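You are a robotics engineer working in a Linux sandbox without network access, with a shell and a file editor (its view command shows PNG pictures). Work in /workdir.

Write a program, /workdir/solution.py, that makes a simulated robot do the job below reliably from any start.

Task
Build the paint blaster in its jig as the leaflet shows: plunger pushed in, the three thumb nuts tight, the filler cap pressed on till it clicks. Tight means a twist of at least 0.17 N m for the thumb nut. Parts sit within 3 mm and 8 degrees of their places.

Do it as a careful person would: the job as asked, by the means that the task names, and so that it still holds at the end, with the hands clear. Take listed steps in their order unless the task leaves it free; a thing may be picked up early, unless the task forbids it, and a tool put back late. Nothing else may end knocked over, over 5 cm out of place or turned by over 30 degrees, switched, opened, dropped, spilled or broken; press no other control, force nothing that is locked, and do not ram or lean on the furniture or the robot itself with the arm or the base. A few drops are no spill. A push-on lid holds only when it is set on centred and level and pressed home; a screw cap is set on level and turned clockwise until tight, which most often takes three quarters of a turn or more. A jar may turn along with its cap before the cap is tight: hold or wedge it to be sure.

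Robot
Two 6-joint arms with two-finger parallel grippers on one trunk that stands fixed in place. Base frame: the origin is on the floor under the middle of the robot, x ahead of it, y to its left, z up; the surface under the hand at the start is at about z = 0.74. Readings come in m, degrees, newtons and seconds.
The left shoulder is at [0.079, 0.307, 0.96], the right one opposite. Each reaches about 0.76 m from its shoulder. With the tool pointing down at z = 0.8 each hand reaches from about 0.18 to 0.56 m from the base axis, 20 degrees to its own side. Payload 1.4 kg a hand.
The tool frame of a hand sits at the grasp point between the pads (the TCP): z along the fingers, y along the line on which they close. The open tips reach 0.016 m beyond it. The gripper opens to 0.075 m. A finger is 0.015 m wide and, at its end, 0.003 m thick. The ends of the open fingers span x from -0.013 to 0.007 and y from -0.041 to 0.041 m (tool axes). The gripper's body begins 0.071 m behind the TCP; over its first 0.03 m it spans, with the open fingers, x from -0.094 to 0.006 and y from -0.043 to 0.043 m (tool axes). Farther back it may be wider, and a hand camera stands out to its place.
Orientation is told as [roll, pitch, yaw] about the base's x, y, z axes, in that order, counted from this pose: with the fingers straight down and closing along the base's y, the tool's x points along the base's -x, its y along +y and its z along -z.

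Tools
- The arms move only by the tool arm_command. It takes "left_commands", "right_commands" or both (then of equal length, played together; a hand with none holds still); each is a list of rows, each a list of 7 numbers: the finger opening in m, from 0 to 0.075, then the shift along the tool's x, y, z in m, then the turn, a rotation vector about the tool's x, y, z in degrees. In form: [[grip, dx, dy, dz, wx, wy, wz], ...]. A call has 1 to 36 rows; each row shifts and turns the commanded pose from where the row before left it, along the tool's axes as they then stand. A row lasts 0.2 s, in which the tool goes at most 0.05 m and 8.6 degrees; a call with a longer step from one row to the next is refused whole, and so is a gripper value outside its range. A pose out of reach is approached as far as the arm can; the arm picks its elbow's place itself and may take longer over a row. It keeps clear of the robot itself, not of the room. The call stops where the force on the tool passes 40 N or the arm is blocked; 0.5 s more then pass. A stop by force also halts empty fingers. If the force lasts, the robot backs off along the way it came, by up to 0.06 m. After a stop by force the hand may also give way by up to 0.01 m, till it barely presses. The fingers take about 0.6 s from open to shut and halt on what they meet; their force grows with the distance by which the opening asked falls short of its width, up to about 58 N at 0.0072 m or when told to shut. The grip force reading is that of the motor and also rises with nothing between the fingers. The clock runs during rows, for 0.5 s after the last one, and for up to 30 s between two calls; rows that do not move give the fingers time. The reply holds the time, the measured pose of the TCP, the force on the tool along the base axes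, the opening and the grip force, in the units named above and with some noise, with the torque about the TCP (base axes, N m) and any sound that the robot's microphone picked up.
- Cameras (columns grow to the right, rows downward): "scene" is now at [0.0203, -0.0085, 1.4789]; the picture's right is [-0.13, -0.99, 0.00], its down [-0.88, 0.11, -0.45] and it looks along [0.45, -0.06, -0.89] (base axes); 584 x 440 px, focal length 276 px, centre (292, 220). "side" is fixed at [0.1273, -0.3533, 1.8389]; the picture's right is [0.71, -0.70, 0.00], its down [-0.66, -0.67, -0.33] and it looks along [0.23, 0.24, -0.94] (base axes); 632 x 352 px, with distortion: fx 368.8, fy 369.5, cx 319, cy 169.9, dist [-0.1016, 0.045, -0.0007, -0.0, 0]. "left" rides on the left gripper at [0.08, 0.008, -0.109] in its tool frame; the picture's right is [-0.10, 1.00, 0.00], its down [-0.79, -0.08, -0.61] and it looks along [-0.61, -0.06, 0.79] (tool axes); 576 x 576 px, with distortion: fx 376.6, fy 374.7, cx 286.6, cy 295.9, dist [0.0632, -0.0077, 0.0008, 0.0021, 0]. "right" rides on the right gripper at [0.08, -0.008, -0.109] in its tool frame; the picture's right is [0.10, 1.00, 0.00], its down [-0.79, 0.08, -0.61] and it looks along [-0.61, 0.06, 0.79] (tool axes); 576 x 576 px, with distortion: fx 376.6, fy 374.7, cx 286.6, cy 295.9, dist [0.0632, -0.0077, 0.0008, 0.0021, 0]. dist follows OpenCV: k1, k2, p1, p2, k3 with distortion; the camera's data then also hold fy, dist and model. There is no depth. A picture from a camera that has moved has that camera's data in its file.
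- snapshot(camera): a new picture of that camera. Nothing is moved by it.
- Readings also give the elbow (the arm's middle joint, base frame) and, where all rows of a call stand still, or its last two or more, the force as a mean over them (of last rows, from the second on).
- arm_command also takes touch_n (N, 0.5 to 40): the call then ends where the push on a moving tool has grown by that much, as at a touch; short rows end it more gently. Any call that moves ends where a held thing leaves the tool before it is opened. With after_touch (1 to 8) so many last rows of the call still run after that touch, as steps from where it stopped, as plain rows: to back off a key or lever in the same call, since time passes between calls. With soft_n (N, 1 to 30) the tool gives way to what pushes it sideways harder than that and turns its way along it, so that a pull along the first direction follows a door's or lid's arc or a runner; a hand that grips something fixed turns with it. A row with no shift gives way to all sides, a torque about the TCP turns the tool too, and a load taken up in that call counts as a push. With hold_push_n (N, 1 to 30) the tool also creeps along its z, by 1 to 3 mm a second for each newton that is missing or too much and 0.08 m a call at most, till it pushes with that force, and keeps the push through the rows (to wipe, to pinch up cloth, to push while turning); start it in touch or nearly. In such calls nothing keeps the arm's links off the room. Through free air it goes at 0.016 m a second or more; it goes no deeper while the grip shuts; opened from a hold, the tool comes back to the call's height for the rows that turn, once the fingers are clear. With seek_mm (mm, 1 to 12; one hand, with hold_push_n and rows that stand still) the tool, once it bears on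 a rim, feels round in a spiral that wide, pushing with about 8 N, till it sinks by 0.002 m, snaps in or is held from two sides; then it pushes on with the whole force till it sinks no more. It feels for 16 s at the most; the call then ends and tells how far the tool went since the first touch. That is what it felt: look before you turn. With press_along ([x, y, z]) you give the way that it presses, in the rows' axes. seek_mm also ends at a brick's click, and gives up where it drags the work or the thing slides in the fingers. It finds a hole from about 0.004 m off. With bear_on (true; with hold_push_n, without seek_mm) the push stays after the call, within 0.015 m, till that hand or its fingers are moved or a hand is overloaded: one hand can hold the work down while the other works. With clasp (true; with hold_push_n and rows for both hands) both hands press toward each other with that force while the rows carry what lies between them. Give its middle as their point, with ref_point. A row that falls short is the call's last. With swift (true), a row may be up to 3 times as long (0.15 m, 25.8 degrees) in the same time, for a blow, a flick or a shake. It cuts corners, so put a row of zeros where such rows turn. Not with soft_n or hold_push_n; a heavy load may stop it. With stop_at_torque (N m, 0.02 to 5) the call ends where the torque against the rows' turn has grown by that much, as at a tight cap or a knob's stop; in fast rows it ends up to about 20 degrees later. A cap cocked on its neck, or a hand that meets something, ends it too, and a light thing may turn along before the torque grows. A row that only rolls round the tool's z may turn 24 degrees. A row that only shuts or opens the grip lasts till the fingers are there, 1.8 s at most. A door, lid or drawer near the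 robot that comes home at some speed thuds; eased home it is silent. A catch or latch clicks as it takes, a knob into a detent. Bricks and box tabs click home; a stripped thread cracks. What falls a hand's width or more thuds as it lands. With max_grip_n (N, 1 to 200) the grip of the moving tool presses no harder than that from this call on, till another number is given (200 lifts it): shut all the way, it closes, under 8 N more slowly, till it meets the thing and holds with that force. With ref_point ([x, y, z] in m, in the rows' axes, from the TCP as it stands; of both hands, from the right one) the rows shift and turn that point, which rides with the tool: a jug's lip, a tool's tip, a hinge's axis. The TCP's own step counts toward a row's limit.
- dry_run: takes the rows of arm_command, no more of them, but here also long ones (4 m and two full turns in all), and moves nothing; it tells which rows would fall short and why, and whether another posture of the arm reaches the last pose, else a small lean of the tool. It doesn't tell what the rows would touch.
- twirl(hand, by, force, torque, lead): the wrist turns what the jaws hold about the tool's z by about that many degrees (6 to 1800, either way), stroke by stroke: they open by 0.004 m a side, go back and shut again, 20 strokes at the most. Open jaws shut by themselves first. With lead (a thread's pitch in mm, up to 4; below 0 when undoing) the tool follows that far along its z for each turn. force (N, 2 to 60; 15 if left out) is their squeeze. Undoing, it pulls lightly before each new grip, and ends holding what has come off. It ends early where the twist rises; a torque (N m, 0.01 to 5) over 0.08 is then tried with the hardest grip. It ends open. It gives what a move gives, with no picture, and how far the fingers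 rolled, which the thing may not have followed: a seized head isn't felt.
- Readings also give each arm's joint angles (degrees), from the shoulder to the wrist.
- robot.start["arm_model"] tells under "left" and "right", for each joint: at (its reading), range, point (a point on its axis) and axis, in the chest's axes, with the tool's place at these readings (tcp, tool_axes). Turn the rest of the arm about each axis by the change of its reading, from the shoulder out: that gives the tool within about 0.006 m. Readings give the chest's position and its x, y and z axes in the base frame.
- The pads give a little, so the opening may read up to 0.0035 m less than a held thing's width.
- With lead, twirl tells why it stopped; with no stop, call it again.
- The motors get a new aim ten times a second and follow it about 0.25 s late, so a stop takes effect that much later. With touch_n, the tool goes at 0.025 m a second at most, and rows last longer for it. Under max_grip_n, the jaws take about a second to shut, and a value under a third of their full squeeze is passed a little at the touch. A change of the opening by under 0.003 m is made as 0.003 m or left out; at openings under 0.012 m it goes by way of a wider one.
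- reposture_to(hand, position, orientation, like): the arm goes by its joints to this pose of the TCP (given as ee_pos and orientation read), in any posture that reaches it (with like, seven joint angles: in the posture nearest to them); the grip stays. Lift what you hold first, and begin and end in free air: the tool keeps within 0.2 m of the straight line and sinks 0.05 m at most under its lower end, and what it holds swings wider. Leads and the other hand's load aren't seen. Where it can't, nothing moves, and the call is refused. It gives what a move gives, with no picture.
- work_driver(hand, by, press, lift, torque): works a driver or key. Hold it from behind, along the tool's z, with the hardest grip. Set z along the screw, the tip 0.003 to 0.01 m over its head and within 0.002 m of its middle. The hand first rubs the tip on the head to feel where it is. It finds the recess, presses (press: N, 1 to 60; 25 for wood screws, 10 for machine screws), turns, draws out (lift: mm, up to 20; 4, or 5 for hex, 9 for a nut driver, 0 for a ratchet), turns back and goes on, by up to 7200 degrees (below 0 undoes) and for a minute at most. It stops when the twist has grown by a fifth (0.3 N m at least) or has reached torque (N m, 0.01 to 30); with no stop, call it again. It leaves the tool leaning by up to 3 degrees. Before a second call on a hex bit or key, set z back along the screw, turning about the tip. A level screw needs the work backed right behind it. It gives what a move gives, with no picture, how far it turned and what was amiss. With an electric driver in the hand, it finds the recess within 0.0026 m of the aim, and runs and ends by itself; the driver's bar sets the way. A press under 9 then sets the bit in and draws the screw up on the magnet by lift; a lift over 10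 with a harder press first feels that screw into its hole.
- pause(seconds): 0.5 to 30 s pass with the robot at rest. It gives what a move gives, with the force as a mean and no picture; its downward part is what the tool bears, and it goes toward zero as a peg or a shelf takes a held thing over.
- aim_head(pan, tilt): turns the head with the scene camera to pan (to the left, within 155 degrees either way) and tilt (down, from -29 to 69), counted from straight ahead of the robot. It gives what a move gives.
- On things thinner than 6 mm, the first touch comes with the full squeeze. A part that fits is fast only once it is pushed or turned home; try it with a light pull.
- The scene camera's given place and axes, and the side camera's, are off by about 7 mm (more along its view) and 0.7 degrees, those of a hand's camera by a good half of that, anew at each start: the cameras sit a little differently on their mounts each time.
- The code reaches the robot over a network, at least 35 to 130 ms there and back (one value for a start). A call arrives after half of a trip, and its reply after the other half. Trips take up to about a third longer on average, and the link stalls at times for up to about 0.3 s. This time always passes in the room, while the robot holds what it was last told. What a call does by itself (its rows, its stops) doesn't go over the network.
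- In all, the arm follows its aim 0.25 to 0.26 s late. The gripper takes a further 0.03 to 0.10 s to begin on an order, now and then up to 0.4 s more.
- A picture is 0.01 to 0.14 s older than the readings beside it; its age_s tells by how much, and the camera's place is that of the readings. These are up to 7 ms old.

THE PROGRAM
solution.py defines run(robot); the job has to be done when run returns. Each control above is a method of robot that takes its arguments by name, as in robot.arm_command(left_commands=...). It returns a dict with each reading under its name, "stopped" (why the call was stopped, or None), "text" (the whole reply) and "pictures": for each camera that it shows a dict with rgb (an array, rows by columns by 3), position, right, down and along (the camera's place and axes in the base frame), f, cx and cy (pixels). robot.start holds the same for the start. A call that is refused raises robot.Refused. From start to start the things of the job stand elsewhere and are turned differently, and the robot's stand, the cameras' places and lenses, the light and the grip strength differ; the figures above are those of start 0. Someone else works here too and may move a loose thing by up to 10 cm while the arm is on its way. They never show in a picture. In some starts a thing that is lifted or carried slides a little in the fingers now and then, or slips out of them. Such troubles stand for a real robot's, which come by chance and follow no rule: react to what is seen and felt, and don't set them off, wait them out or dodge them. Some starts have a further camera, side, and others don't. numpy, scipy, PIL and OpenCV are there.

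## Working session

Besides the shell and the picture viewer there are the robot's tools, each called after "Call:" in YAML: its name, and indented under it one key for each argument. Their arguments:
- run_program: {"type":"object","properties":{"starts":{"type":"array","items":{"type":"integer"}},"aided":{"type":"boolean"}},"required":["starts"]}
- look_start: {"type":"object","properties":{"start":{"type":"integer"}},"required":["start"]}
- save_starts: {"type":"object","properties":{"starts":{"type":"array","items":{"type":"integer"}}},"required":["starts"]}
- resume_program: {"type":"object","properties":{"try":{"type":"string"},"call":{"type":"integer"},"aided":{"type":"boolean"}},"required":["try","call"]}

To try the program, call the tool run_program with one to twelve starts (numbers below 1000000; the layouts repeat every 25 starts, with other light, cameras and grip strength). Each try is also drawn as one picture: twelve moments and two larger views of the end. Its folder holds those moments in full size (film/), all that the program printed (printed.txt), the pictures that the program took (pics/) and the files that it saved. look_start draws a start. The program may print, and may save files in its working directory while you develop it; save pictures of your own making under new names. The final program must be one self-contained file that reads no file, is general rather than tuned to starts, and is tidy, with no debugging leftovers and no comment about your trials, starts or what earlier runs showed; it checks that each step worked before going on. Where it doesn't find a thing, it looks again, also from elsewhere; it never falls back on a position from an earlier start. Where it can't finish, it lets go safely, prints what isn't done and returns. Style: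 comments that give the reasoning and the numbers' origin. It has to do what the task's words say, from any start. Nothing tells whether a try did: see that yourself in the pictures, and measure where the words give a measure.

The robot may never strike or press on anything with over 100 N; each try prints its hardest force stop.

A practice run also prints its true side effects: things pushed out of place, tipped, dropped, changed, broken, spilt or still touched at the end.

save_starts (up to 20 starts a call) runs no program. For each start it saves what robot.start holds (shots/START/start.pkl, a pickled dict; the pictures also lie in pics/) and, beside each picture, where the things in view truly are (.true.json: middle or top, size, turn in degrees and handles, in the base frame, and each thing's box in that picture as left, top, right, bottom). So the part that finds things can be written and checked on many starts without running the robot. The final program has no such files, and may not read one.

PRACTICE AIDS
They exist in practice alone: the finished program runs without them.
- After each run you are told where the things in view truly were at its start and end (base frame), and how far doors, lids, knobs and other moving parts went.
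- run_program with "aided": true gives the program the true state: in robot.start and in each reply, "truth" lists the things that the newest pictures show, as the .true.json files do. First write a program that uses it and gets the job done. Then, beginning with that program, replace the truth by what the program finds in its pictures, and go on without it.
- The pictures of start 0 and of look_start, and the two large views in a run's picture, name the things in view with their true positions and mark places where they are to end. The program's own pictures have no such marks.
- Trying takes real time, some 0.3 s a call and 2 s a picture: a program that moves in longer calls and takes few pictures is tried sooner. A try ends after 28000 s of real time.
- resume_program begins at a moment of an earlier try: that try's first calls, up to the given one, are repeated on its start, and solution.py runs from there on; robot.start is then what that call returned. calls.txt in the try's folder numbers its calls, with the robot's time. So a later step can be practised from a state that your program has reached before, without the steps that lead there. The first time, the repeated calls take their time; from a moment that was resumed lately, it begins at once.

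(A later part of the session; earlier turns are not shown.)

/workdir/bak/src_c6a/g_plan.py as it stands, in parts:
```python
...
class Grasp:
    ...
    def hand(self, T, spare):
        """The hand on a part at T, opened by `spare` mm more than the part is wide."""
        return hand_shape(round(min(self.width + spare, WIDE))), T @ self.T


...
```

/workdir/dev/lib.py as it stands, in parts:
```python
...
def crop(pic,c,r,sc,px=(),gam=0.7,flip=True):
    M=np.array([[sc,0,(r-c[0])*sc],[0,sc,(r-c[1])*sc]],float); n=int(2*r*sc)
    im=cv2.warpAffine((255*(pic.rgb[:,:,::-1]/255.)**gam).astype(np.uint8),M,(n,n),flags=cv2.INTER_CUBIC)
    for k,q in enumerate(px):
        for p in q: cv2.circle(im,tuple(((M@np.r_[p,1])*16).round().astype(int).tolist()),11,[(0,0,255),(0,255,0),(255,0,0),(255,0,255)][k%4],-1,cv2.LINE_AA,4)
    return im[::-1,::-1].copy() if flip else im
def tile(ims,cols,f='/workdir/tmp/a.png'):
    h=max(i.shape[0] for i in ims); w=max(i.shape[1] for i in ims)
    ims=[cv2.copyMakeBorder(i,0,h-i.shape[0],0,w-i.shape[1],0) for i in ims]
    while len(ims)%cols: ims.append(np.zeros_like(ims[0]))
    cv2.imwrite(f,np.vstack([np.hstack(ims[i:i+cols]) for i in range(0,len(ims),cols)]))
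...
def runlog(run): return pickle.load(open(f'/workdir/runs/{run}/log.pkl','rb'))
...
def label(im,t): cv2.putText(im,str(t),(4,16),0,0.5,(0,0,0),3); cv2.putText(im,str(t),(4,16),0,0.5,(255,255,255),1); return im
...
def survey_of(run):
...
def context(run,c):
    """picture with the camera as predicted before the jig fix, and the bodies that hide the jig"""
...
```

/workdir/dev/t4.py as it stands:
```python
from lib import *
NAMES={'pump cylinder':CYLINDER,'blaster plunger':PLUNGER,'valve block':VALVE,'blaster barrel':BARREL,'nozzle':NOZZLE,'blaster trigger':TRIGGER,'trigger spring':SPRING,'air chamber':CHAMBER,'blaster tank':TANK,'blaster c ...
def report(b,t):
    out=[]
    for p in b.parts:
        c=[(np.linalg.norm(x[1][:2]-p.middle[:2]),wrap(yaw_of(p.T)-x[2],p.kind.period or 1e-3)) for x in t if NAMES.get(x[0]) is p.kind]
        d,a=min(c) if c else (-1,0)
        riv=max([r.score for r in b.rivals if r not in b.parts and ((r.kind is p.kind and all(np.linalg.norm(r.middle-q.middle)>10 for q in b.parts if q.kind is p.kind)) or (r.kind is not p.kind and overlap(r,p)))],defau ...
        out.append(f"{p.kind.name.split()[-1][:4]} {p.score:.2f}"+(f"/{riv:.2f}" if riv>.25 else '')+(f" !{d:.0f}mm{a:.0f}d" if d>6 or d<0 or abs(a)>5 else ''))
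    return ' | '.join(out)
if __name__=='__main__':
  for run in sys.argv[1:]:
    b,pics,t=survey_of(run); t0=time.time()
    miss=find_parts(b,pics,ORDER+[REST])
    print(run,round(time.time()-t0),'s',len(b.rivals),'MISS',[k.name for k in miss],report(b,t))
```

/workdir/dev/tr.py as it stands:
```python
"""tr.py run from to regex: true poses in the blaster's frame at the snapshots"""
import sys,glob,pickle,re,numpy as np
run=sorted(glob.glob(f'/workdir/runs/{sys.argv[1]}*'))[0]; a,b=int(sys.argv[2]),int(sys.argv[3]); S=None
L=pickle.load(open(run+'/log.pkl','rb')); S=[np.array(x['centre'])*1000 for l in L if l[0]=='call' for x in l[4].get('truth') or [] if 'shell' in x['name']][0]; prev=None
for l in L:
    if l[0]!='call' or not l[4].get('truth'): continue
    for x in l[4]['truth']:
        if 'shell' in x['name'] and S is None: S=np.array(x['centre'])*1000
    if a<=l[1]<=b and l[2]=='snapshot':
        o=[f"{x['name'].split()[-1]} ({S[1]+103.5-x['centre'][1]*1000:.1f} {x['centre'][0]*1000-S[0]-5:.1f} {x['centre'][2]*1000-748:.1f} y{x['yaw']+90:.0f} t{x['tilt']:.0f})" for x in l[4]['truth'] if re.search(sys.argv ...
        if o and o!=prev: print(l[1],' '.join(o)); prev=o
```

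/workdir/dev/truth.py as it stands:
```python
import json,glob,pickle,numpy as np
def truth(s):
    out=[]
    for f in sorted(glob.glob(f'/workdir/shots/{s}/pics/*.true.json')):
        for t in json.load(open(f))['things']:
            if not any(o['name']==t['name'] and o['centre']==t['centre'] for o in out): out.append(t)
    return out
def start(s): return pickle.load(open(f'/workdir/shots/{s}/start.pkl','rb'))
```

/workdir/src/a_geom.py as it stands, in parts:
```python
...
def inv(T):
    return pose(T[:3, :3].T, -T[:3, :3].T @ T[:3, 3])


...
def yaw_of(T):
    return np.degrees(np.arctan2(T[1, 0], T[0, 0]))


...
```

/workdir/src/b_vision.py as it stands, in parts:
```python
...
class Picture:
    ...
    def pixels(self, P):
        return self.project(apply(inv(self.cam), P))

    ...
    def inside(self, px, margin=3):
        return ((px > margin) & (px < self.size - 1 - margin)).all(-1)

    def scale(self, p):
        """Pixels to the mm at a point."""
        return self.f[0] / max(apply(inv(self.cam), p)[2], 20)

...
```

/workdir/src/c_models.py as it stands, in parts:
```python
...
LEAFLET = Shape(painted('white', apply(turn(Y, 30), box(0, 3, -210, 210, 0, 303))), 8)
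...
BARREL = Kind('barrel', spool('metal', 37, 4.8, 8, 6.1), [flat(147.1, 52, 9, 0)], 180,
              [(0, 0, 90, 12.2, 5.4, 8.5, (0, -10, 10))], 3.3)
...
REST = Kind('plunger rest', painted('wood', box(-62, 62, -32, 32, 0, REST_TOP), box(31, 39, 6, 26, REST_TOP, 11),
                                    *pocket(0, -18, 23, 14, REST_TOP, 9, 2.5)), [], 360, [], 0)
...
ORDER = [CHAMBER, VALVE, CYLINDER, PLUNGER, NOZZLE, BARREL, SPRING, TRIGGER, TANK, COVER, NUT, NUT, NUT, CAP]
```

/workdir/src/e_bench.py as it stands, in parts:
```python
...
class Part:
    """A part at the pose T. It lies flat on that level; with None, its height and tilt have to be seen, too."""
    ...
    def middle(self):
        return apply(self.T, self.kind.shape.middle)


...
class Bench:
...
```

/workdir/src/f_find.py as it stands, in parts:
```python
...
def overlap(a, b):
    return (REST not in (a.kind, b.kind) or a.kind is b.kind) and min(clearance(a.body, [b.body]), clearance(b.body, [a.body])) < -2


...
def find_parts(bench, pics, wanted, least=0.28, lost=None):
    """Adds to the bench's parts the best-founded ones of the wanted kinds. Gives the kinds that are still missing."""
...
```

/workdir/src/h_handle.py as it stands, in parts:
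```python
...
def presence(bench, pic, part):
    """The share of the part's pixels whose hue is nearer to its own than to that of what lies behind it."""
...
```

```bash
cd /workdir/dev; cat lib.py hooks.py build.py replay.py t5.py ed.py R P; ls ../runs | tr '\n' ' '
```

```text
import glob,json,pickle,sys,time
for _f in sorted(glob.glob('/workdir/src/[a-y]_*.py')): exec(compile(open(_f).read(),_f,'exec'))
said=[]
def say(*a): said.append(a)
def note(*a): pass
def small(T): return untwist(T)*[1,1,1,57.3,57.3,57.3]
np.set_printoptions(precision=2,suppress=True,linewidth=170)
Picture.call=0
def loadpic(f):
    p=json.load(open(f.replace('.png','.json'))); p['rgb']=cv2.imread(f)[:,:,::-1].copy(); return Picture(p)
def draw(pic,px,col=(0,0,255),sc=3,im=None,gam=0.7):
    if im is None: im=cv2.resize((255*(pic.rgb[:,:,::-1]/255.)**gam).astype(np.uint8),None,fx=sc,fy=sc,interpolation=cv2.INTER_CUBIC)
    for p in px: cv2.circle(im,tuple((((p+0.5)*sc-0.5)*16).round().astype(int).tolist()),12,col,-1,cv2.LINE_AA,4)
    return im
def crop(pic,c,r,sc,px=(),gam=0.7,flip=True):
    M=np.array([[sc,0,(r-c[0])*sc],[0,sc,(r-c[1])*sc]],float); n=int(2*r*sc)
    im=cv2.warpAffine((255*(pic.rgb[:,:,::-1]/255.)**gam).astype(np.uint8),M,(n,n),flags=cv2.INTER_CUBIC)
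    for k,q in enumerate(px):
        for p in q: cv2.circle(im,tuple(((M@np.r_[p,1])*16).round().astype(int).tolist()),11,[(0,0,255),(0,255,0),(255,0,0),(255,0,255)][k%4],-1,cv2.LINE_AA,4)
    return im[::-1,::-1].copy() if flip else im
def tile(ims,cols,f='/workdir/tmp/a.png'):
    h=max(i.shape[0] for i in ims); w=max(i.shape[1] for i in ims)
    ims=[cv2.copyMakeBorder(i,0,h-i.shape[0],0,w-i.shape[1],0) for i in ims]
    while len(ims)%cols: ims.append(np.zeros_like(ims[0]))
    cv2.imwrite(f,np.vstack([np.hstack(ims[i:i+cols]) for i in range(0,len(ims),cols)]))
def rp(prm): return ' '.join(f'{k}={v:.1f}' for k,v in prm.items())
def reading(r,h):
    return pose(Rotation.from_euler('xyz',r[h+'_orientation'],degrees=True).as_matrix()@np.diag([-1,1,-1]),np.array(r[h+'_ee_pos'])*1000)
def bundle2(fn,prm,free,views,Ts,sig,pri=2.0,step=2.0,rough=False):
    """views: dict(pic, g(group), arg, up, keep, mask); Ts: {group: [T, T0, weights]}"""
    m=len(free); G_=list(Ts); N=m+6*len(G_); H=np.zeros((N,N)); b=np.zeros(N); res=[]; cache={}
    for j,g in enumerate(G_):
        ix=np.arange(m+6*j,m+6*j+6); T,T0,pw=Ts[g]; H[ix,ix]+=np.r_[[.02]*3,[20]*3]+pw; b[ix]-=pw*untwist(inv(T0)@T)
    for v in views:
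        arg=v.get('arg',()); 
        if arg not in cache:
            sh=Shape(fn(prm,*arg),step,rough); dV=[]
            for k in free:
                q=dict(prm); q[k]+=0.05; dV.append((np.vstack([s.reshape(-1,3) for s,_ in fn(q,*arg)])-sh.verts)/0.05)
            cache[arg]=sh,np.array(dV).reshape(m,len(sh.verts),3)
        sh,dV=cache[arg]; j=G_.index(v['g']); ix=np.r_[:m,m+6*j:m+6*j+6]; T=Ts[v['g']][0]; pic=v['pic']
        e=Edges(pic,sh,T,v.get('others',()),most=2000)
        if v.get('keep'): e.only(v['keep'](sh.points[e.index]))
        if v.get('outline'): e.only(e.outline)
        if v.get('mask') is not None:
            px=pic.pixels(apply(T,sh.points[e.index])).round().astype(int); e.only(~v['mask'][px[:,1],px[:,0]])
        i=e.index; v['px']=pic.pixels(apply(T,sh.points[i]))
        if len(i)==0: res.append((0,0)); continue
        o,w,G=e.match(T,sig); q=w.mean(); w=w*e.weight; P=sh.points[i]
        f=sh.frac[i][None,:,None]; dP=dV[:,sh.ends[i,0]]*(1-f)+dV[:,sh.ends[i,1]]*f
        J=np.c_[(dP*G).sum(2).T,G,np.cross(P,G)]
        H[np.ix_(ix,ix)]+=J.T@(J*w[:,None]); b[ix]+=J.T@(w*o); res.append((np.sqrt((w*o*o).sum()/max(w.sum(),1e-9)),q))
    H[np.arange(m),np.arange(m)]+=4/pri**2
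    d=np.linalg.solve(H,b)
    for k,x in zip(free,d): prm[k]+=x
    for j,g in enumerate(G_): Ts[g][0]=Ts[g][0]@twist(d[m+6*j:m+6*j+6])
    return np.array(res)
MOUNT={h:pose(square_up(np.array([[s*.0965,.9953,0],[-.7870,s*.0763,-.6122],[-.6093,s*.059,.7907]]).T),(80,-8*s,-109.4)) for h,s in (('left',-1),('right',1))}
def outline(pic,sh,T,others=()): return pic.pixels(apply(T,sh.points[Edges(pic,sh,T,others,2000).index]))
@functools.cache
def runlog(run): return pickle.load(open(f'/workdir/runs/{run}/log.pkl','rb'))
def runpic(run,n,cam=None):
    calls=[l[1] for l in runlog(run) if l[0]=='call' and l[2]=='snapshot']
    fs=sorted(glob.glob(f'/workdir/runs/{run}/pics/*.png'),key=lambda f:int(f.split('/')[-1].split('_')[0]))
    p=loadpic(fs[len(fs)-len(calls)+calls.index(n)])
    if cam is not None: p.cam=cam
    return p
def label(im,t): cv2.putText(im,str(t),(4,16),0,0.5,(0,0,0),3); cv2.putText(im,str(t),(4,16),0,0.5,(255,255,255),1); return im
def whole(pic,px=(),sc=0.6,flip=True): return crop(pic,pic.size/2,pic.size[0]/2,sc,px,flip=flip)
class _R: pass
def survey_of(run):
    from truth import start,truth
    s=int(run.split('start')[1])%25; L=runlog(run); r=_R(); r.start=start(s); b=Bench(r)
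    _,_,_,b.jig,lf=[l for l in L if l[2]=='jig'][0]; b.leaflet=LEAFLET,lf; pics=[]
    for a in b.arms:
        a.told_seat=None
        _,_,_,_,a.errors,a.doubt=[l for l in L if l[2]=='errors' and l[3]==a.name][0]
        for l in L:
            if l[2]=='view' and l[3]==a.name:
                p=runpic(run,l[4]); a.read=l[5]; a.told_seat=inv(a.read)@p.told
                p.cam=l[8] if l[9] else a.camera(a.errors*np.r_[np.ones(15),np.zeros(6)]); p.hand=b.hand_in(a,p); p.call=l[4]; pics.append(p)
    t=truth(s); S=[x for x in t if 'shell' in x['name']][0]['centre']
    M=b.jig@inv(flat(S[0]*1000,S[1]*1000,748,-90)@shift(-103.5,5,0))
    return b,pics,[(x['name'],apply(M,np.array(x['centre'])*1000),x['yaw']+yaw_of(M),x['tilt']) for x in t]
def RUN(r): return sorted(glob.glob(f'/workdir/runs/{r}*'))[0].split('/')[-1]
def show(run,calls,r=110,sc=2.0,cols=4,names=None,over=True):
    run=RUN(run); K={k.name:k.shape for k in ORDER+[REST]}; K['jig']=JIG; ims=[]
    for c in calls:
        pic=runpic(run,c); F={}
        for l in runlog(run):
            if l[2]=='fit' and l[3]==c and (names is None or l[4] in names): F[l[4]]=l
        px=[]; mid=pic.size/2
        for n,l in F.items():
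            pic.cam=l[5]; px.append(outline(pic,K[n],l[7])[::2])
            if n!='jig': mid=pic.pixels(apply(l[7],K[n].middle))
        if r>=288: mid=pic.size/2
        ims.append(label(crop(pic,mid,r,sc,px if over else ()),f"{c} "+' '.join(f'{n[:5]} {l[8]:.2f}' for n,l in F.items())))
    tile(ims,min(cols,len(ims)))
def edgeview(pic,sh,T,others=(),c=None,r=288,sc=1.6,gam=0.6,most=1500):
    e=Edges(pic,sh,T,others,most); o,s,_=e.match(T,1.0); px=e.lay(T)[0]
    return crop(pic,pic.size/2 if c is None else c,r,sc,[px[s<0.3],px[s>=0.3]],gam=gam),np.average(s,weights=e.weight)
def lastfit(run,c,name): return [l for l in runlog(run) if l[2]=='fit' and l[3]==c and l[4]==name][-1]
def context(run,c):
    """picture with the camera as predicted before the jig fix, and the bodies that hide the jig"""
    L=runlog(run); K={k.name:k for k in ORDER+[REST]}
    f=[l for l in L if l[2]=='fit' and l[3]==c]; pic=runpic(run,c,f[0][5]); st=[l for l in L if l[2]=='state' and l[1]<c]
    name=[l for l in L if l[0]=='call' and l[1]==c][0][3]['camera']
    w=[l for l in L if l[0]=='call' and l[1]<c and name+'_gripper_width' in l[4]][-1][4][name+'_gripper_width']*1000
    seat=MOUNT[name]; others=[]
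    if st:
        a=st[-1][4]['arms'][name=='right']; seat=a['told_seat']@twist(a['errors'][SEAT])
        others=[(K[n].shape,T) for n,T,_,s in st[-1][4]['parts'] if s]
    pic.hand=hand_shape(round(w),'fingers roots body'),pic.cam@inv(seat); pic.seat=seat; pic.width=w
    p=[l for l in f if l[4]!='jig']
    if p: others.append((K[p[-1][4]].shape,pic.cam@inv(p[-1][5])@p[-1][7]))
    return pic,[pic.hand]+others,f
# dev only: logging
import pickle as _pk, time as _tm, base64 as _b64, traceback as _tb
LOG=[]; CUR={'n':0,'t0':_tm.process_time()}
class Log:
    def __init__(s,robot): s.r=robot; s.start=robot.start; s.Refused=robot.Refused; note('start',{a:b for a,b in s.start.items() if a!='pictures'})
    def __getattr__(s,n):
        f=getattr(s.r,n)
        def g(**k):
            CUR['n']+=1
            r=f(**k)
            for p in (r.get('pictures') or {}).values(): p['call']=CUR['n']
            LOG.append(('call',CUR['n'],n,k,{a:b for a,b in r.items() if a!='pictures'}))
            if r.get('truth'): CUR['truth']=r['truth']
            return r
        return g
_pi=Picture.__init__
def _pinit(self,data): _pi(self,data); self.call=data.get('call',0)
Picture.__init__=_pinit
SHAPES={id(k.shape):k.name for k in ORDER+[REST]}; SHAPES[id(JIG)]='jig'
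_fi=Fit.__init__
def _finit(self,pic,shape,T,*a,**k):
    _fi(self,pic,shape,T,*a,**k)
    if id(shape) in SHAPES and k.get('most')!=250: note('fit',pic.call,SHAPES[id(shape)],pic.cam,T,self.T,self.score,self.clear,self.length)
Fit.__init__=_finit
_le=Arm.learn; _lo=Arm.loosen
def _learn(self,predict,seen,cover):
    note('learn',self.name,predict.__name__,self.read,self.errors.copy(),predict(self.errors),seen,cover,self.width,self.told_seat,self.foot); _le(self,predict,seen,cover)
def _loosen(self,share): note('loosen',self.name,share,self.read); _lo(self,share)
Arm.learn=_learn; Arm.loosen=_loosen
def note(*a): LOG.append(('note',CUR['n'])+a)
def small(T): return '['+' '.join(f'{v:.1f}' for v in untwist(T)*[1,1,1,57.3,57.3,57.3])+']'
def say(*a): note('say',' '.join(f'{v:.2f}' if isinstance(v,(float,np.floating)) else str(v) for v in a))
def save(): _pk.dump(LOG,open('log.pkl','wb')); print('calls',CUR['n'],'cpu',round(_tm.process_time()-CUR['t0']),'MB',__import__('resource').getrusage(0).ru_maxrss//1024)
KINDS={k.name:k for k in ORDER+[REST]}
def keep_state(b,tag):
    note('state',tag,dict(jig=b.jig,leaf=b.leaflet[1],parts=[(p.kind.name,p.T,p.score,p.seated) for p in b.parts],
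        arms=[{k:(b.parts.index(v) if isinstance(v,Part) else v) for k,v in vars(a).items() if k not in('robot','grasp')} for a in b.arms]))
def restore(robot,s):
    b=Bench.__new__(Bench); b.robot=robot; b.jig=s['jig']; b.leaflet=LEAFLET,s['leaf']; b.misses=collections.Counter(); b.doubted=[]; b.parts=[]; b.arms=[]
    for n,T,sc,se in s['parts']: p=Part(KINDS[n],T,sc); p.seated=se; b.parts.append(p)
    for d in s['arms']:
        a=Arm.__new__(Arm); a.heard=''; a.grasp=None; vars(a).update(d); a.robot=robot; b.arms.append(a)
        if a.load is not None: a.load=b.parts[a.load]
    return b
TRUE={'pump cylinder':CYLINDER,'blaster plunger':PLUNGER,'valve block':VALVE,'blaster barrel':BARREL,'nozzle':NOZZLE,'blaster trigger':TRIGGER,'trigger spring':SPRING,'air chamber':CHAMBER,'blaster tank':TANK,'blaster cover':COVER,'filler cap':CAP,'thumb nut':NUT,'plunger rest':REST}
OFF={VALVE:(-2.4,0),TRIGGER:(-1,9.5),TANK:(0,5.2),COVER:(-103.5,5)}
def parts_from_truth(b,t):
    S=[x for x in t if 'shell' in x['name']][0]['centre']
    M=b.jig@inv(flat(S[0]*1000,S[1]*1000,748,-90)@shift(-103.5,5,0))
    for x in t:
        k=TRUE.get(x['name'])
        if k:
            T=M@flat(x['centre'][0]*1000,x['centre'][1]*1000,740,x['yaw'])@shift(*OFF.get(k,(0,0)))
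            if k is PLUNGER: T=T@shift(z=x['centre'][2]*1000-740)@turn(Y,-4.5)@shift(z=-11)
            b.parts.append(Part(k,T))
STATE=None
np.set_printoptions(precision=2,suppress=True,linewidth=170)
"""build.py [final] | build.py x_file.py [run tag]  (the state kept under that tag in that run is embedded)"""
import glob,sys,re,pickle,base64
src=[open(f).read().rstrip('\n') for f in sorted(glob.glob('/workdir/src/*.py'))]
if sys.argv[1:]==['final']: src=[re.sub(r'(?m)^.*# dev\n?','',s).rstrip('\n') for s in src]
else:
    src+=[open('/workdir/dev/'+f).read() for f in ('hooks.py',sys.argv[1])]
    S={}
    for a in sys.argv[2:]:
        run,tag=a.split(':'); run=glob.glob(f'/workdir/runs/{run}*')[0]
        l=[l for l in pickle.load(open(f'{run}/log.pkl','rb')) if l[2]=='state' and str(l[3])==tag][0]
        print('resume',run.split('/')[-1],'call',l[1]); S[a]=(l[1],l[3],l[4])
    if S: src.append(f"STATE=_pk.loads(_b64.b64decode({base64.b64encode(pickle.dumps(S))!r}))")
open('/workdir/solution.py','w').write('\n\n\n'.join(src)+'\n')
"""replay.py run...: the survey of a logged run through the present code (cached up to the pictures)"""
from t4 import *
from truth import start
import os
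class Done(Exception): pass
class Replay:
    Refused=ZeroDivisionError
    def __init__(s,run):
        s.run=run; s.L=[l for l in runlog(run) if l[0]=='call']; s.n=0
        st=[l for l in runlog(run) if l[2]=='start']
        s.start=dict(st[0][3]) if st else dict(start(int(run.split('start')[1])%25))
        s.fs=sorted(glob.glob(f'/workdir/runs/{run}/pics/*.png'),key=lambda f:int(f.split('/')[-1].split('_')[0]))
        s.start['pictures']={f.split('_')[-1][:-4]:s.load(f) for f in s.fs if f.split('/')[-1].startswith('000')}
        s.fs=s.fs[len(s.fs)-sum(l[2]=='snapshot' for l in s.L):]
    def load(s,f): return dict(json.load(open(f.replace('.png','.json'))),rgb=cv2.imread(f)[:,:,::-1].copy())
    def __getattr__(s,name):
        def g(**k):
            nxt=[i for i in range(s.n,len(s.L)) if s.L[i][2]=='snapshot'][0]
            if name!='snapshot': return dict(s.L[nxt-1][4])
            l=s.L[nxt]; s.n=nxt+1; r=dict(l[4])
            if k.get('camera')!=l[3].get('camera'): raise Done(f'{l[1]} {l[2]} {name}')
            if name=='snapshot': r['pictures']={k['camera']:dict(s.load(s.fs.pop(0)),call=l[1])}
            return r
        return g
def logged_survey(run):
    """bench and pictures as the run had them, from its notes"""
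    L=runlog(run); r=Replay(run); b=Bench(r); st=[l for l in L if l[2]=='state']
    end=[l[1] for l in L if l[2]=='say' and l[3].startswith(('FOUND','BORE','bore'))][0]
    b.jig=st[0][4]['jig']; b.leaflet=LEAFLET,st[0][4]['leaf']; pics=[]
    for l in L:
        if l[0]=='call' and l[1]<=end and l[2]=='snapshot' and l[3]['camera']!='scene':
            f=[x for x in L if x[2]=='fit' and x[3]==l[1]]
            a=st[0][4]['arms'][l[3]['camera']=='right']
            p=runpic(run,l[1],f[-1][5]); p.call=l[1]
            p.hand=hand_shape(75,'fingers roots body'),p.cam@inv(a['told_seat']@twist(a['errors'][SEAT])); pics.append(p)
    t={}
    for l in L:
        if l[0]=='call' and l[1]<=end:
            for x in l[4].get('truth') or []: t[x['name'],str(x['centre'])]=x
    t=list(t.values())
    if not t:
        from truth import truth; t=truth(int(run.split('start')[1])%25)
    S=[x for x in t if 'shell' in x['name']][0]['centre']
    M=b.jig@inv(flat(S[0]*1000,S[1]*1000,748,-90)@shift(-103.5,5,0))
    return b,pics[:18],[(x['name'],apply(M,np.array(x['centre'])*1000),x['yaw']+yaw_of(M),x['tilt']) for x in t]
if __name__=='__main__':
  import lib
  lib.find_bore=lambda *a:None
  for run in sys.argv[1:]:
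    run=RUN(run); b,pics,t=survey_of(run) if run.startswith('013') else logged_survey(run); t0=time.time()
    find_parts(b,pics,[REST],0.45); miss=find_parts(b,pics,ORDER)
    print(run,round(time.time()-t0),'s',len(b.rivals),'MISS',[k.name for k in miss],report(b,t),[(p.kind.name,p.level) for p in b.parts if p.level!=TABLE],flush=True)
from t4 import *
from truth import *
OFF={VALVE:(-2.4,0),TRIGGER:(-1,9.5),TANK:(0,5.2),COVER:(-103.5,5)}
def true_bench(s):
    r=type('R',(),{})(); r.start=start(s); b=Bench(r); t=truth(s); S=[x for x in t if 'shell' in x['name']][0]['centre']
    b.jig=flat(S[0]*1000,S[1]*1000,748,-90)@shift(-103.5,5,0); b.leaflet=LEAFLET,b.jig@flat(105,260,-8,90)
    for x in t:
        if 'leaflet' in x['name']: b.leaflet=LEAFLET,flat(x['centre'][0]*1000,x['centre'][1]*1000,740,x['yaw']+90)@shift(-77)
        k=NAMES.get(x['name'])
        if k:
            T=flat(x['centre'][0]*1000,x['centre'][1]*1000,740,x['yaw'])@shift(*OFF.get(k,(0,0)))
            if k is PLUNGER: T=T@shift(z=x['centre'][2]*1000-740)@turn(Y,-4.5)@shift(z=-11)
            if k is REST: T=T@turn(Z,180)
            b.parts.append(Part(k,T,None if k is PLUNGER else 745 if k is SPRING and x['centre'][2]>.749 else 740))
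    if s==8: b.parts.append(Part(REST,flat(680,280,740,56)))
    return b
def shuffle(b,seed):
    rng=np.random.default_rng(seed)
    for p in b.parts:
        if p.kind is REST or p.T[2,3]>741: continue
        for _ in range(20):
            T=shift(*p.middle+np.r_[rng.uniform(-15,15,2),0])@turn(Z,rng.uniform(0,360))@shift(*-p.middle)@p.T
            if b.space(p,T)>=18: p.T=T; break
if __name__=='__main__':
  for s in eval(sys.argv[1]):
    b=true_bench(s%25); out=[]; t0=time.time()
    if s>=25: shuffle(b,s)
    for i,k in enumerate(ORDER):
        seat=b.jig@k.seats[ORDER[:i].count(k)]
        ps=[p for p in b.parts if p.kind is k and not p.seated]
        if not ps: p=Part(k,seat); b.parts.append(p); p.seated=True; continue
        o=k.name.split()[-1][:3]+':'; p=ps[0]
        try:
            seatings=holds(b,p,seat,True)
            if not seatings: raise Failed('noseat')
            for _ in range(6):
                (c,h,e),p=min([(plan(b,q,seatings),q) for q in ps],key=lambda v:v[0][0])
                if h is None:
                    said.clear(); a,T,op,path=plan_nudge(b,p); p.T=path[-1]@p.T
                    o+=f"{'P' if op else 'H'}{said[0][2]}{said[0][3]:.0f}>".replace(' ',''); continue
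                direct=e in seatings.values(); c=h.cost+e.cost
                o+=f"{h.arm.name[0].upper()}{h.grasp.lean}"+(f"({c:.1f})" if c>1.3 else '')+('' if direct else '>')
                p.T=e.T
                if direct: break
            else: o+='LOOP'
        except Failed as e: o+='FAIL '+str(e)[:6]
        p.T=seat; p.seated=True; out.append(o)
    print(s,round(time.time()-t0),' '.join(o for o in out if len(sys.argv)<3 or any(w in o for w in ('P','H','FAIL','LOOP'))),flush=True)
def _p(f): return '/workdir/'+(f if '/' in f else 'src/'+f)+('' if f.endswith('.py') else '.py')
def sub(f,a,b):
    f=_p(f); s=open(f).read()
    if s.count(a)!=1: print('FAILED',f,s.count(a),repr(a[:70])); return
    open(f,'w').write(s.replace(a,b))
def between(f,a,b,new):
    """replaces from the start of a up to the start of b (None: the end)"""
    f=_p(f); s=open(f).read()
    if s.count(a)!=1 or (b and b not in s[s.index(a)+1:]): print('FAILED',f,s.count(a),repr(a[:70])); open('/workdir/tmp/failed.txt','a').write(new); return
    i=s.index(a); j=len(s) if b is None else s.index(b,i+1)
    open(f,'w').write(s[:i]+new+s[j:])
#!/bin/bash
# R < script : runs a script from stdin with the dev folder on the path
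rm -f /workdir/tmp/a.png; cat > /workdir/tmp/s_$$.py; cd /workdir/dev; PYTHONPATH=.:$PYTHONPATH python /workdir/tmp/s_$$.py "$@"; rm /workdir/tmp/s_$$.py
#!/bin/bash
python /workdir/dev/p.py "$@" | sed 's/np.float64//g; s/\([0-9]\)\.0\b/\1/g; s/-0 /0 /g' | grep -v "^[0-9]* bore" | cut -c1-${W:-170}
002_start1 004_start0 005_start0 006_start0 007_start0 008_start1 008_start10 009_start10 009_start4 010_start10 011_start4 012_start0 012_start3 013_start26 013_start27 013_start30 013_start34 013_start37 013_start39 013_start41 013_start44 014_start5 015_start5 015_start8 016_start5 016_start8 017_start13 018_start13 019_start13 020_start13 021_start13 022_start13 023_start53 023_start58 025_start100 025_start101 025_start102 025_start107 025_start108 025_start112 025_start114 025_start124 
```

```bash
cd /workdir/dev; cp -r ../src ../bak/src_c9a; (python replay.py 025_start100 025_start101 025_start102 025_start107 013_start26 013_start27 013_start30 013_start34 > ../tmp/r1.txt 2>&1 &) ; python replay.py 025_start108 025_start112 025_start114 025_start124 013_start37 013_start39 013_start41 013_start44 > ../tmp/r2.txt 2>&1; sleep 20; cat ../tmp/r1.txt ../tmp/r2.txt | cut -c1-400
```

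```text
025_start100 43 s 57 MISS [] rest 0.69 !3mm-180d | nut 0.82/0.30 | nut 0.80/0.30 | cham 0.80 | cap 0.72/0.43 | trig 0.71 | nut 0.71/0.30 | nozz 0.71/0.43 | plun 0.70/0.39 !8mm0d | cove 0.68/0.38 | cyli 0.67/0.53 | bloc 0.62/0.47 | barr 0.72/0.47 | tank 0.56/0.32 | spri 0.53/0.30 !0mm11d [('plunger', None)]
025_start101 42 s 46 MISS [] rest 0.64 !5mm180d | nut 0.81/0.33 | nut 0.78/0.33 | nut 0.74/0.33 | plun 0.73/0.37 | cham 0.72 | cyli 0.70/0.38 | trig 0.68 | nozz 0.63/0.39 | cap 0.62/0.39 | cove 0.58/0.27 | bloc 0.56 | tank 0.47/0.34 | barr 0.48/0.40 | spri 0.33/0.33 !1mm14d []
025_start102 45 s 57 MISS [] rest 0.63 !3mm180d | nut 0.80/0.29 | cham 0.79 | nut 0.77/0.29 | nut 0.77/0.29 | cyli 0.72/0.45 | trig 0.69 | cap 0.67/0.45 | nozz 0.66/0.33 | cove 0.64 | bloc 0.58 | tank 0.53/0.51 | barr 0.56/0.45 | plun 0.40/0.45 | spri 0.42/0.29 [('plunger', None)]
025_start107 45 s 56 MISS [] rest 0.73 !5mm-180d | nut 0.82/0.31 | nut 0.82/0.31 !7mm0d | nut 0.78/0.31 !8mm0d | cham 0.75 | cap 0.74/0.27 | cyli 0.72/0.39 !9mm1d | trig 0.70 | cove 0.70/0.38 !7mm0d | plun 0.70/0.37 | nozz 0.66 | tank 0.64/0.31 | bloc 0.61 !6mm0d | barr 0.64/0.39 !7mm0d | spri 0.59/0.31 []
Traceback (most recent call last):
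  File "/workdir/dev/replay.py", line 50, in <module>
    run=RUN(run); b,pics,t=survey_of(run) if run.startswith('013') else logged_survey(run); t0=time.time()
                           ~~~~~~~~~^^^^^
  File "/workdir/dev/lib.py", line 74, in survey_of
    _,_,_,b.jig,lf=[l for l in L if l[2]=='jig'][0]; b.leaflet=LEAFLET,lf; pics=[]
                   ~~~~~~~~~~~~~~~~~~~~~~~~~~~~~^^^
IndexError: list index out of range
025_start108 46 s 50 MISS [] rest 0.76 !1mm180d | cham 0.84 | nut 0.83/0.33 | nut 0.82/0.33 | nut 0.77/0.33 | plun 0.76/0.48 | trig 0.69 | cap 0.68/0.32 | nozz 0.68/0.28 | cyli 0.67/0.49 !9mm-0d | cove 0.65/0.32 | tank 0.62/0.28 | bloc 0.57/0.41 | barr 0.64/0.49 | spri 0.62 !2mm-8d [('spring', 745.0)]
025_start112 47 s 62 MISS [] rest 0.74 !4mm-180d | nut 0.82/0.32 | nut 0.78/0.32 | cap 0.76/0.38 | nut 0.72/0.32 | cyli 0.70/0.53 !6mm-180d | trig 0.70 | cove 0.65/0.29 | nozz 0.64/0.35 | cham 0.62/0.29 | bloc 0.61 | tank 0.53/0.36 | plun 0.42/0.50 | barr 0.44/0.53 | spri 0.42/0.32 !2mm11d []
025_start114 38 s 53 MISS [] rest 0.73 !3mm-180d | nut 0.83/0.33 | nut 0.80/0.33 | cap 0.78/0.46 | nut 0.76/0.33 | cham 0.74 | trig 0.73 | plun 0.69/0.49 | cyli 0.69/0.43 | nozz 0.66/0.46 | tank 0.65/0.34 | barr 0.72/0.49 | cove 0.60/0.27 | bloc 0.58/0.36 | spri 0.52/0.51 !8mm10d []
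025_start124 39 s 50 MISS [] rest 0.68 !2mm180d | cham 0.82 !9mm1d | nut 0.79/0.32 | nut 0.78/0.32 !8mm0d | nut 0.78/0.32 | cap 0.74/0.47 !8mm0d | trig 0.72 | nozz 0.70/0.46 | cyli 0.68/0.42 !8mm-0d | cove 0.66 | tank 0.57/0.33 | bloc 0.56/0.27 !8mm0d | plun 0.50/0.47 !8mm-4d | spri 0.55/0.33 | barr 0.55/0.45 [('spring', 745.0)]
013_start37 41 s 57 MISS [] rest 0.72 !5mm-180d | nut 0.83/0.31 | nut 0.82/0.31 | nut 0.80/0.31 | cham 0.74/0.36 | cap 0.73/0.38 | trig 0.71 | cyli 0.70/0.45 !7mm-180d | bloc 0.67 | nozz 0.64/0.41 | cove 0.62 | tank 0.60/0.37 | barr 0.71/0.50 | plun 0.45/0.50 | spri 0.42/0.31 !3mm18d []
013_start39 35 s 40 MISS [] rest 0.69 !-1mm0d | nut 0.82/0.28 | nut 0.80/0.28 | cap 0.78/0.52 | nut 0.76/0.28 | cyli 0.70/0.41 | trig 0.70 | cham 0.67 | nozz 0.63/0.47 | tank 0.61/0.33 | plun 0.60/0.50 | bloc 0.58/0.29 | barr 0.68/0.50 | cove 0.53/0.35 | spri 0.37/0.32 []
013_start41 31 s 35 MISS ['thumb nut'] rest 0.61 !-1mm0d | cham 0.82 | nut 0.81/0.31 | nut 0.80/0.31 | cap 0.73/0.41 | trig 0.72 | bloc 0.71 | nozz 0.70/0.41 | cyli 0.69/0.43 | tank 0.59/0.27 | cove 0.58 | plun 0.57/0.46 | barr 0.68/0.46 | spri 0.56/0.31 !7mm13d [('plunger', None)]
013_start44 38 s 53 MISS [] rest 0.72 !6mm-179d | nut 0.80/0.32 | nut 0.79/0.32 | nut 0.77/0.32 | trig 0.74 | cyli 0.73/0.38 | cap 0.72/0.27 | cham 0.71 | nozz 0.69 | bloc 0.62/0.33 | tank 0.59/0.35 !8mm-1d | plun 0.58/0.47 | cove 0.56 !8mm0d | spri 0.51/0.38 | barr 0.43/0.47 !514mm76d []
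```

```bash
cd /workdir/dev; cat t4.py; ./R <<'E'
from replay import *
import lib
lib.find_bore=lambda *a:None
b,pics,t=survey_of('013_start44')
find_parts(b,pics,[REST],0.45); miss=find_parts(b,pics,ORDER)
print([ (n,p.round()) for n,p,_,_ in t if 'barrel' in n or 'plunger' in n])
for p in b.rivals:
    if p.kind is BARREL: print(p.middle.round(),round(yaw_of(p.T)),round(p.score,2),p in b.parts,[(q.kind.name,round(q.merit,2)) for q in b.parts if q is not p and overlap(p,q)])
tb=[p for n,p,_,_ in t if 'barrel' in n][0]
fb=[p for p in b.parts if p.kind is BARREL][0]
ims=[]
for P in (tb,fb.middle):
    v=sorted([p for p in pics if p.inside(p.pixels(P))],key=lambda p:-p.scale(P))[:4]
    for p in v: ims.append(label(crop(p,p.pixels(P),70,2.2),f'{p.call} {p.scale(P):.2f}'))
    while len(ims)%4: ims.append(np.zeros_like(ims[0]))
tile(ims,4)
E
```

```text
from lib import *
NAMES={'pump cylinder':CYLINDER,'blaster plunger':PLUNGER,'valve block':VALVE,'blaster barrel':BARREL,'nozzle':NOZZLE,'blaster trigger':TRIGGER,'trigger spring':SPRING,'air chamber':CHAMBER,'blaster tank':TANK,'blaster cover':COVER,'filler cap':CAP,'thumb nut':NUT,'plunger rest':REST}
def report(b,t):
    out=[]
    for p in b.parts:
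        c=[(np.linalg.norm(x[1][:2]-p.middle[:2]),wrap(yaw_of(p.T)-x[2],p.kind.period or 1e-3)) for x in t if NAMES.get(x[0]) is p.kind]
        d,a=min(c) if c else (-1,0)
        riv=max([r.score for r in b.rivals if r not in b.parts and ((r.kind is p.kind and all(np.linalg.norm(r.middle-q.middle)>10 for q in b.parts if q.kind is p.kind)) or (r.kind is not p.kind and overlap(r,p)))],default=0)
        out.append(f"{p.kind.name.split()[-1][:4]} {p.score:.2f}"+(f"/{riv:.2f}" if riv>.25 else '')+(f" !{d:.0f}mm{a:.0f}d" if d>6 or d<0 or abs(a)>5 else ''))
    return ' | '.join(out)
if __name__=='__main__':
  for run in sys.argv[1:]:
    b,pics,t=survey_of(run); t0=time.time()
    miss=find_parts(b,pics,ORDER+[REST])
    print(run,round(time.time()-t0),'s',len(b.rivals),'MISS',[k.name for k in miss],report(b,t))
[('blaster plunger', array([727., 419., 749.])), ('blaster barrel', array([ 298., -275.,  748.])), ('plunger rest', array([559., 467., 745.]))]
[ 608. -103.  748.] 142 0.35 False [('pump cylinder', np.float64(0.73))]
[357. 328. 748.] 78 0.34 False [('tank', np.float64(0.59))]
[365. 308. 748.] 108 0.29 False [('tank', np.float64(0.59))]
[ 352. -202.  748.] 140 0.33 False [('valve block', np.float64(0.62))]
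[691.  57. 748.] 93 0.43 True []
[ 587. -123.  748.] 141 0.32 False [('pump cylinder', np.float64(0.73))]
[717. 423. 748.] 144 0.47 False [('plunger', np.float64(0.58))]
[ 783. -104.  748.] 3 0.34 False []
[715. 429. 748.] 143 0.47 False [('plunger', np.float64(0.58))]
[531. 331. 748.] 67 0.13 False [('spring', np.float64(0.39))]
[386. 307. 748.] 64 0.24 False [('tank', np.float64(0.59))]
[ 616. -129.  748.] 145 0.21 False [('pump cylinder', np.float64(0.73))]
[694.   5. 748.] 94 0.36 False [('barrel', np.float64(0.31))]
[360. 326. 748.] 90 0.35 False [('tank', np.float64(0.59))]
[ 423. -245.  748.] 176 0.18 False []
[685. 103. 748.] 97 0.39 False [('barrel', np.float64(0.31))]
[ 588. -114.  748.] 143 0.38 False [('pump cylinder', np.float64(0.73))]
```

View /workdir/tmp/a.png

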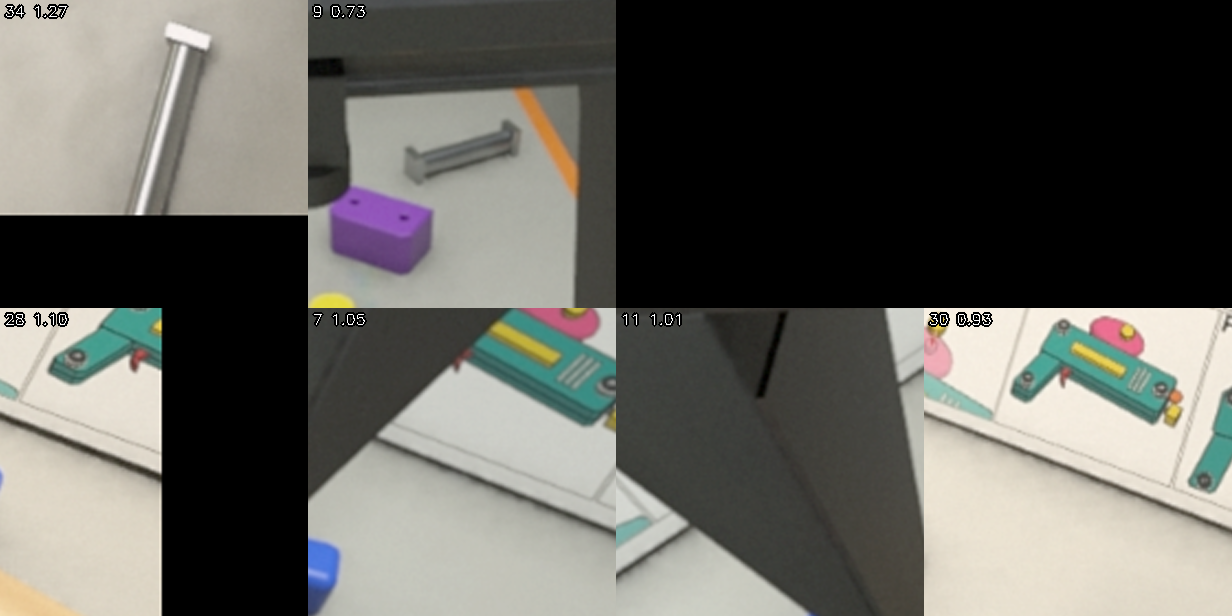

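```bash
cd /workdir/dev; ./R <<'E'
from lib import *
K={k.name:k for k in ORDER+[REST]}
res=collections.defaultdict(list)
for run in sorted(glob.glob('/workdir/runs/025*'))+sorted(glob.glob('/workdir/runs/023*')):
    run=run.split('/')[-1]; L=runlog(run)
    snaps=[l for l in L if l[0]=='call' and l[2]=='snapshot' and l[3]['camera']!='scene']
    sts=[l for l in L if l[2]=='state']
    def bench_at(c):
        st=[l for l in sts if l[1]<c][-1][4]
        b=Bench.__new__(Bench); b.jig=st['jig']; b.leaflet=LEAFLET,st['leaf']; b.parts=[]
        for n,T,sc,se in st['parts']:
            if se: p=Part(K[n],T,None); p.seated=True; b.parts.append(p)
        return b
    def P(c):
        pic,others,f=context(run,c); cam=f[-1][5]
        pic.hand=pic.hand[0],cam@inv(pic.cam)@pic.hand[1]; pic.cam=cam; return pic,f
    last=None
    for l in L:
        if l[2]=='say' and l[3].startswith('RESULT'):
            name=[n for n in K if l[3].startswith('RESULT '+n) and n!='plunger rest'][0]
            c=[s for s in snaps if s[1]<=l[1]][-1][1]
            pic,f=P(c); b=bench_at(c); T=[x for x in f if x[4]==name][0][6]
            part=Part(K[name],T,None); b.parts.append(part)
            v=presence(b,pic,part)
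            # absent: a later kind at its seat in the same picture
            res[name,'here'].append(round(v,2))
            i=ORDER.index(K[name])
            for k in ORDER[i+1:10]:
                q=Part(k,b.jig@k.seats[0],None); part.seated=True; b.parts.append(q)
                if pic.inside(pic.pixels(q.middle)): res[k.name,'gone'].append(round(presence(b,pic,q),2))
                b.parts.remove(q)
for k in ORDER[:10]:
    print(k.name,'here',sorted(map(float,res[k.name,'here']))); print('     gone',sorted(map(float,res[k.name,'gone']))[-10:],len(res[k.name,'gone']))
E
```

```text
air chamber here [0.83, 0.84, 0.85, 0.87, 0.88, 0.9, 0.9, 0.92, 0.94, 0.94]
     gone [] 0
valve block here [0.87, 0.91, 0.92, 0.93, 0.93, 0.94, 0.94, 0.95, 0.97, 0.97]
     gone [0.0, 0.0, 0.0, 0.01, 0.01, 0.01, 0.02, 0.02, 0.02, 0.03] 10
pump cylinder here [0.93, 0.93, 0.94, 0.97, 0.97, 0.97, 0.98, 1.0, 1.0, 1.0]
     gone [0.01, 0.01, 0.03, 0.04, 0.04, 0.09, 0.18, 0.18, 0.19, 0.23] 19
plunger here [0.03, 0.57, 0.71, 0.76, 0.79, 0.91, 0.92, 0.95, 0.95, 0.95, 0.95, 0.96, 0.97]
     gone [0.04, 0.05, 0.06, 0.07, 0.07, 0.09, 0.2, 0.47, 0.76, 0.78] 24
nozzle here [0.74, 0.85, 0.87, 0.87, 0.88, 0.9, 0.93]
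     gone [0.02, 0.02, 0.02, 0.02, 0.02, 0.02, 0.04, 0.04, 0.07, 0.08] 38
barrel here [0.7, 0.76, 0.8, 0.82, 0.83, 0.84, 0.91, 0.96, 1.0]
     gone [0.2, 0.22, 0.24, 0.26, 0.28, 0.32, 0.37, 0.41, 0.52, 0.65] 48
spring here [0.0, 0.0, 0.67, 0.74, 0.81, 0.83, 1.0, 1.0]
     gone [0.14, 0.16, 0.16, 0.21, 0.25, 0.31, 0.43, 0.47, 0.7, 0.99] 48
trigger here [0.87, 0.88, 0.89, 0.91]
     gone [0.03, 0.04, 0.04, 0.04, 0.05, 0.06, 0.06, 0.17, 0.56, 0.71] 57
tank here [0.91, 0.93, 0.94, 0.97]
     gone [0.01, 0.02, 0.02, 0.02, 0.02, 0.03, 0.04, 0.06, 0.11, 0.13] 70
cover here [0.77, 0.78, 0.79, 0.83]
     gone [0.17, 0.17, 0.2, 0.2, 0.21, 0.23, 0.24, 0.42, 0.44, 0.54] 64
```

```bash
cd /workdir/dev; for r in 023_start53 023_start58 025_start100 025_start101 025_start102 025_start107 025_start108 025_start112 025_start114 025_start124; do echo $r; ./P $r 0 9999 "RESULT (spring|plunger)"; done; cat x_full.py; cat ../runs/025_start114/printed.txt
```

```text
023_start53
226 RESULT plunger 0.47 [-2.67 -1.33 -0.05 -9.86  0.76  3.46] True
228 RESULT plunger 0.47 [-3.22  0.14 -0.01 -0.67  0.74 -0.02] True
023_start58
230 RESULT plunger 0.59 [ 2.98  0.22 -0.06  0.04  2.07 -0.73] True
232 RESULT plunger 0.27 [ 5.19  0.59  0.    1.71  0.1  -1.44] True
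245 RESULT plunger 0.54 [-0.24  0.81 -0.03 -0.5   1.19  0.21] True
025_start100
203 RESULT plunger 0.52 [  3.31   0.83  -0.07 -11.5    2.23   0.56] True
205 RESULT plunger 0.37 [ 5.12  0.92  0.07 -2.27 -1.68  1.38] True
221 RESULT plunger 0.51 [ 0.2  -0.02 -0.04 10.9   1.33 -0.83] True
324 RESULT spring 0.29 [-2.14 -2.21  0.02 -0.    0.04  0.54] True
025_start101
146 RESULT plunger 0.63 [ 1.75  0.39 -0.09  0.27  2.77  0.36] True
225 RESULT spring 0.39 [-2.85 -1.14  0.01  0.    0.21 -0.11] True
025_start102
025_start107
178 RESULT plunger 0.43 [ 0.95 -0.41  0.02  5.11 -0.38 -1.98] True
263 RESULT spring 0.48 [ -2.75 -10.23   0.04  -0.68   0.17  -1.23] True
265 RESULT spring 0.48 [ -4.52 -10.92   0.12  -0.65   0.03   6.14] True
025_start108
174 RESULT plunger 0.53 [ 0.72 -0.3  -0.05 11.2   1.75 -0.1 ] True
252 RESULT spring 0.37 [ 2.61 12.52 -0.1  -0.18  0.85  0.1 ] False
254 RESULT spring 0.33 [ 0.34  7.61 -0.02 -0.03  0.36  2.04] False
025_start112
025_start114
210 RESULT plunger 0.49 [-0.64 -0.5   0.01 -1.82  1.07  0.73] True
290 RESULT spring 0.51 [ 0.02  0.06 -0.    0.01 -0.3   0.97] True
025_start124
168 RESULT plunger 0.43 [-0.72 -0.38  0.02  5.26 -0.17 -1.19] True
235 RESULT spring 0.64 [-1.6   0.38 -0.   -0.   -0.09  0.98] True
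_run=run
def run(robot):
    robot=Log(robot)
    try: _run(robot)
    finally: save()
air chamber: the air chamber is not where it was; trying again
The blaster is built.
calls 551 cpu 99 MB 363
```

```bash
cd /workdir/dev; ./P 025_start102 70 130 | head -40; echo; ./P 025_start107 240 275 | head -40; python tr.py 025_start107 255 270 spring | tail -3
```

```text
71 held 0.39 [0.2 0 0 0.1 0 -0.3] 0.40 [0.3 0 0.2 0.2 -0.5 -0.3] 49.70 True
73 held 0.44 [0.1 0.1 0.3 0.1 0 -0.4] 0.46 [0.6 0.1 0.4 0.1 0.6 -0.3] 49.70 True
73 off [1.9 0 -2.2 -0.1 -0.4 -0.2]
74 down [0.6 -0.8 13.1 0 0.1 0] [-0.8  0.1  0.2]
75 down [0.7 -0.3 5.6 -0.4 0.1 0] [ 7.3  1.7 -0.7]
76 down [0.1 -0.1 0.3 -0.4 0.1 0.1] [-3.1 -1.5 -0.3]
77 push [-0.5 -0.6 0.6 -0.3 0.5 0] [1.5 1.4 3.8]
81 RESULT valve block 0.44 [ 0.59  0.37  0.14  0.15  0.27 -0.58] True
81 nudge pump cylinder (180, 60, 0) 36.01 38.40
83 take pump cylinder 22 0.68 [-1.1 1.3 -1.2 0 0 -0]
85 take pump cylinder 0 0.66 [0.1 -0.2 -1.1 -0.1 0.2 -0.1]
86 touched 1.09
93 FOUND [('pump cylinder', [781, -269, 754], (0.34), False)] MISSING ['pump cylinder']
95 FOUND [('pump cylinder', [808, -274, 754], (0.23), False), ('pump cylinder', [781, -269, 754], (0.34), False)] MISSING ['pump cylinder']
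99 BORE 1.00
99 FOUND [('pump cylinder', [502, -329, 754], (0.29), False), ('pump cylinder', [808, -274, 754], (0.23), False), ('pump cylinder', [781, -269, 754], (0.34), True)] MISSI
99 nudge pump cylinder (180, 100, 0) 56.70 0.00
101 take pump cylinder 22 0.10 [-8.9 -10.7 0.2 -0.2 -0.2 -10.9]
101 AGAIN pump cylinder the pump cylinder is not where it was
106 FOUND [] MISSING ['pump cylinder']
108 FOUND [] MISSING ['pump cylinder']
110 FOUND [] MISSING ['pump cylinder']
112 FOUND [] MISSING ['pump cylinder']

240 at [-0.5 -1.1 0.3 0.3 0.1 0.1]
241 width 21.10 22
243 held 0.56 [-0.2 0.3 0 0 0 0.2] 0.54 [-0.8 0.3 -0.9 0 0.2 0.1] 21.10 True
245 held 0.62 [0.6 -0.2 0 0 0 -0.4] 0.56 [1.8 -0.2 1.7 0 -0.3 -0.8] 21.10 True
247 held 0.37 [3.6 0 -1.4 0 0 -0.4] 0.37 [7.6 -1.8 5.5 0 -1.7 -2.5] 21.10 True
247 off [0.8 5.1 -4.4 0.1 0.1 -0.4]
249 held 0.37 [-2.9 -0.4 1 0 0 0.3] 0.51 [0.8 -1.6 4.6 0 -0.9 -0.9] 21.10 True
249 off [1.7 3 3.1 1.2 -0.2 -1]
251 held 0.38 [1.2 0.4 -0.4 0 0 -0.1] 0.62 [4.9 -1.2 5.2 0 -1.2 -0.4] 21.10 True
251 off [1.7 5.8 6.2 1.2 -0.1 -0.3]
252 down [-1.4 -0.3 14.4 -0.1 0.3 -0.1] [-0.7  1.5  1.3]
253 ring [3.5, 5, 6.5, 8] [-0.4 -0.2 15 -0.2 -0.1 -0.2] [ 1.9 -1.2  2.1]
254 down [-0.2 -0.3 14.8 -0.5 0.2 0.1] [0.2 0.3 1.8]
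255 ring [5, 6.5, 8] [1 -3.4 12.2 -0.8 0 0] [-0.9  0.7  0.5]
256 down [-0.7 -5.4 8.5 -1.2 0.3 0.2] [-0.1 -0.7 -0.2]
257 down [-0.9 -5.3 5.8 -1.2 0.3 0.1] [ 2.8 -0.9  1.4]
258 down [-0.8 -6 2.4 -1.4 0.2 0.2] [-0.9 -0.4 -0.3]
259 push [-1 -6.3 0.6 -1.6 0.4 0.2] [ 3.4 -1.   1.1]
263 RESULT spring 0.48 [ -2.75 -10.23   0.04  -0.68   0.17  -1.23] True
265 RESULT spring 0.48 [ -4.52 -10.92   0.12  -0.65   0.03   6.14] True
265 REDO spring
270 at [-2.7 -1.1 -1.5 0.3 -0.4 -0.1]
271 at [-1.9 -1.8 -1.4 0.4 -0.6 0]
272 at [-1.1 -2.5 -1.7 0.3 -0.5 -0.1]
273 width 0.00 22
273 AGAIN spring the fingers missed the spring
263 spring (40.5 48.0 9.0 y182 t0)
```

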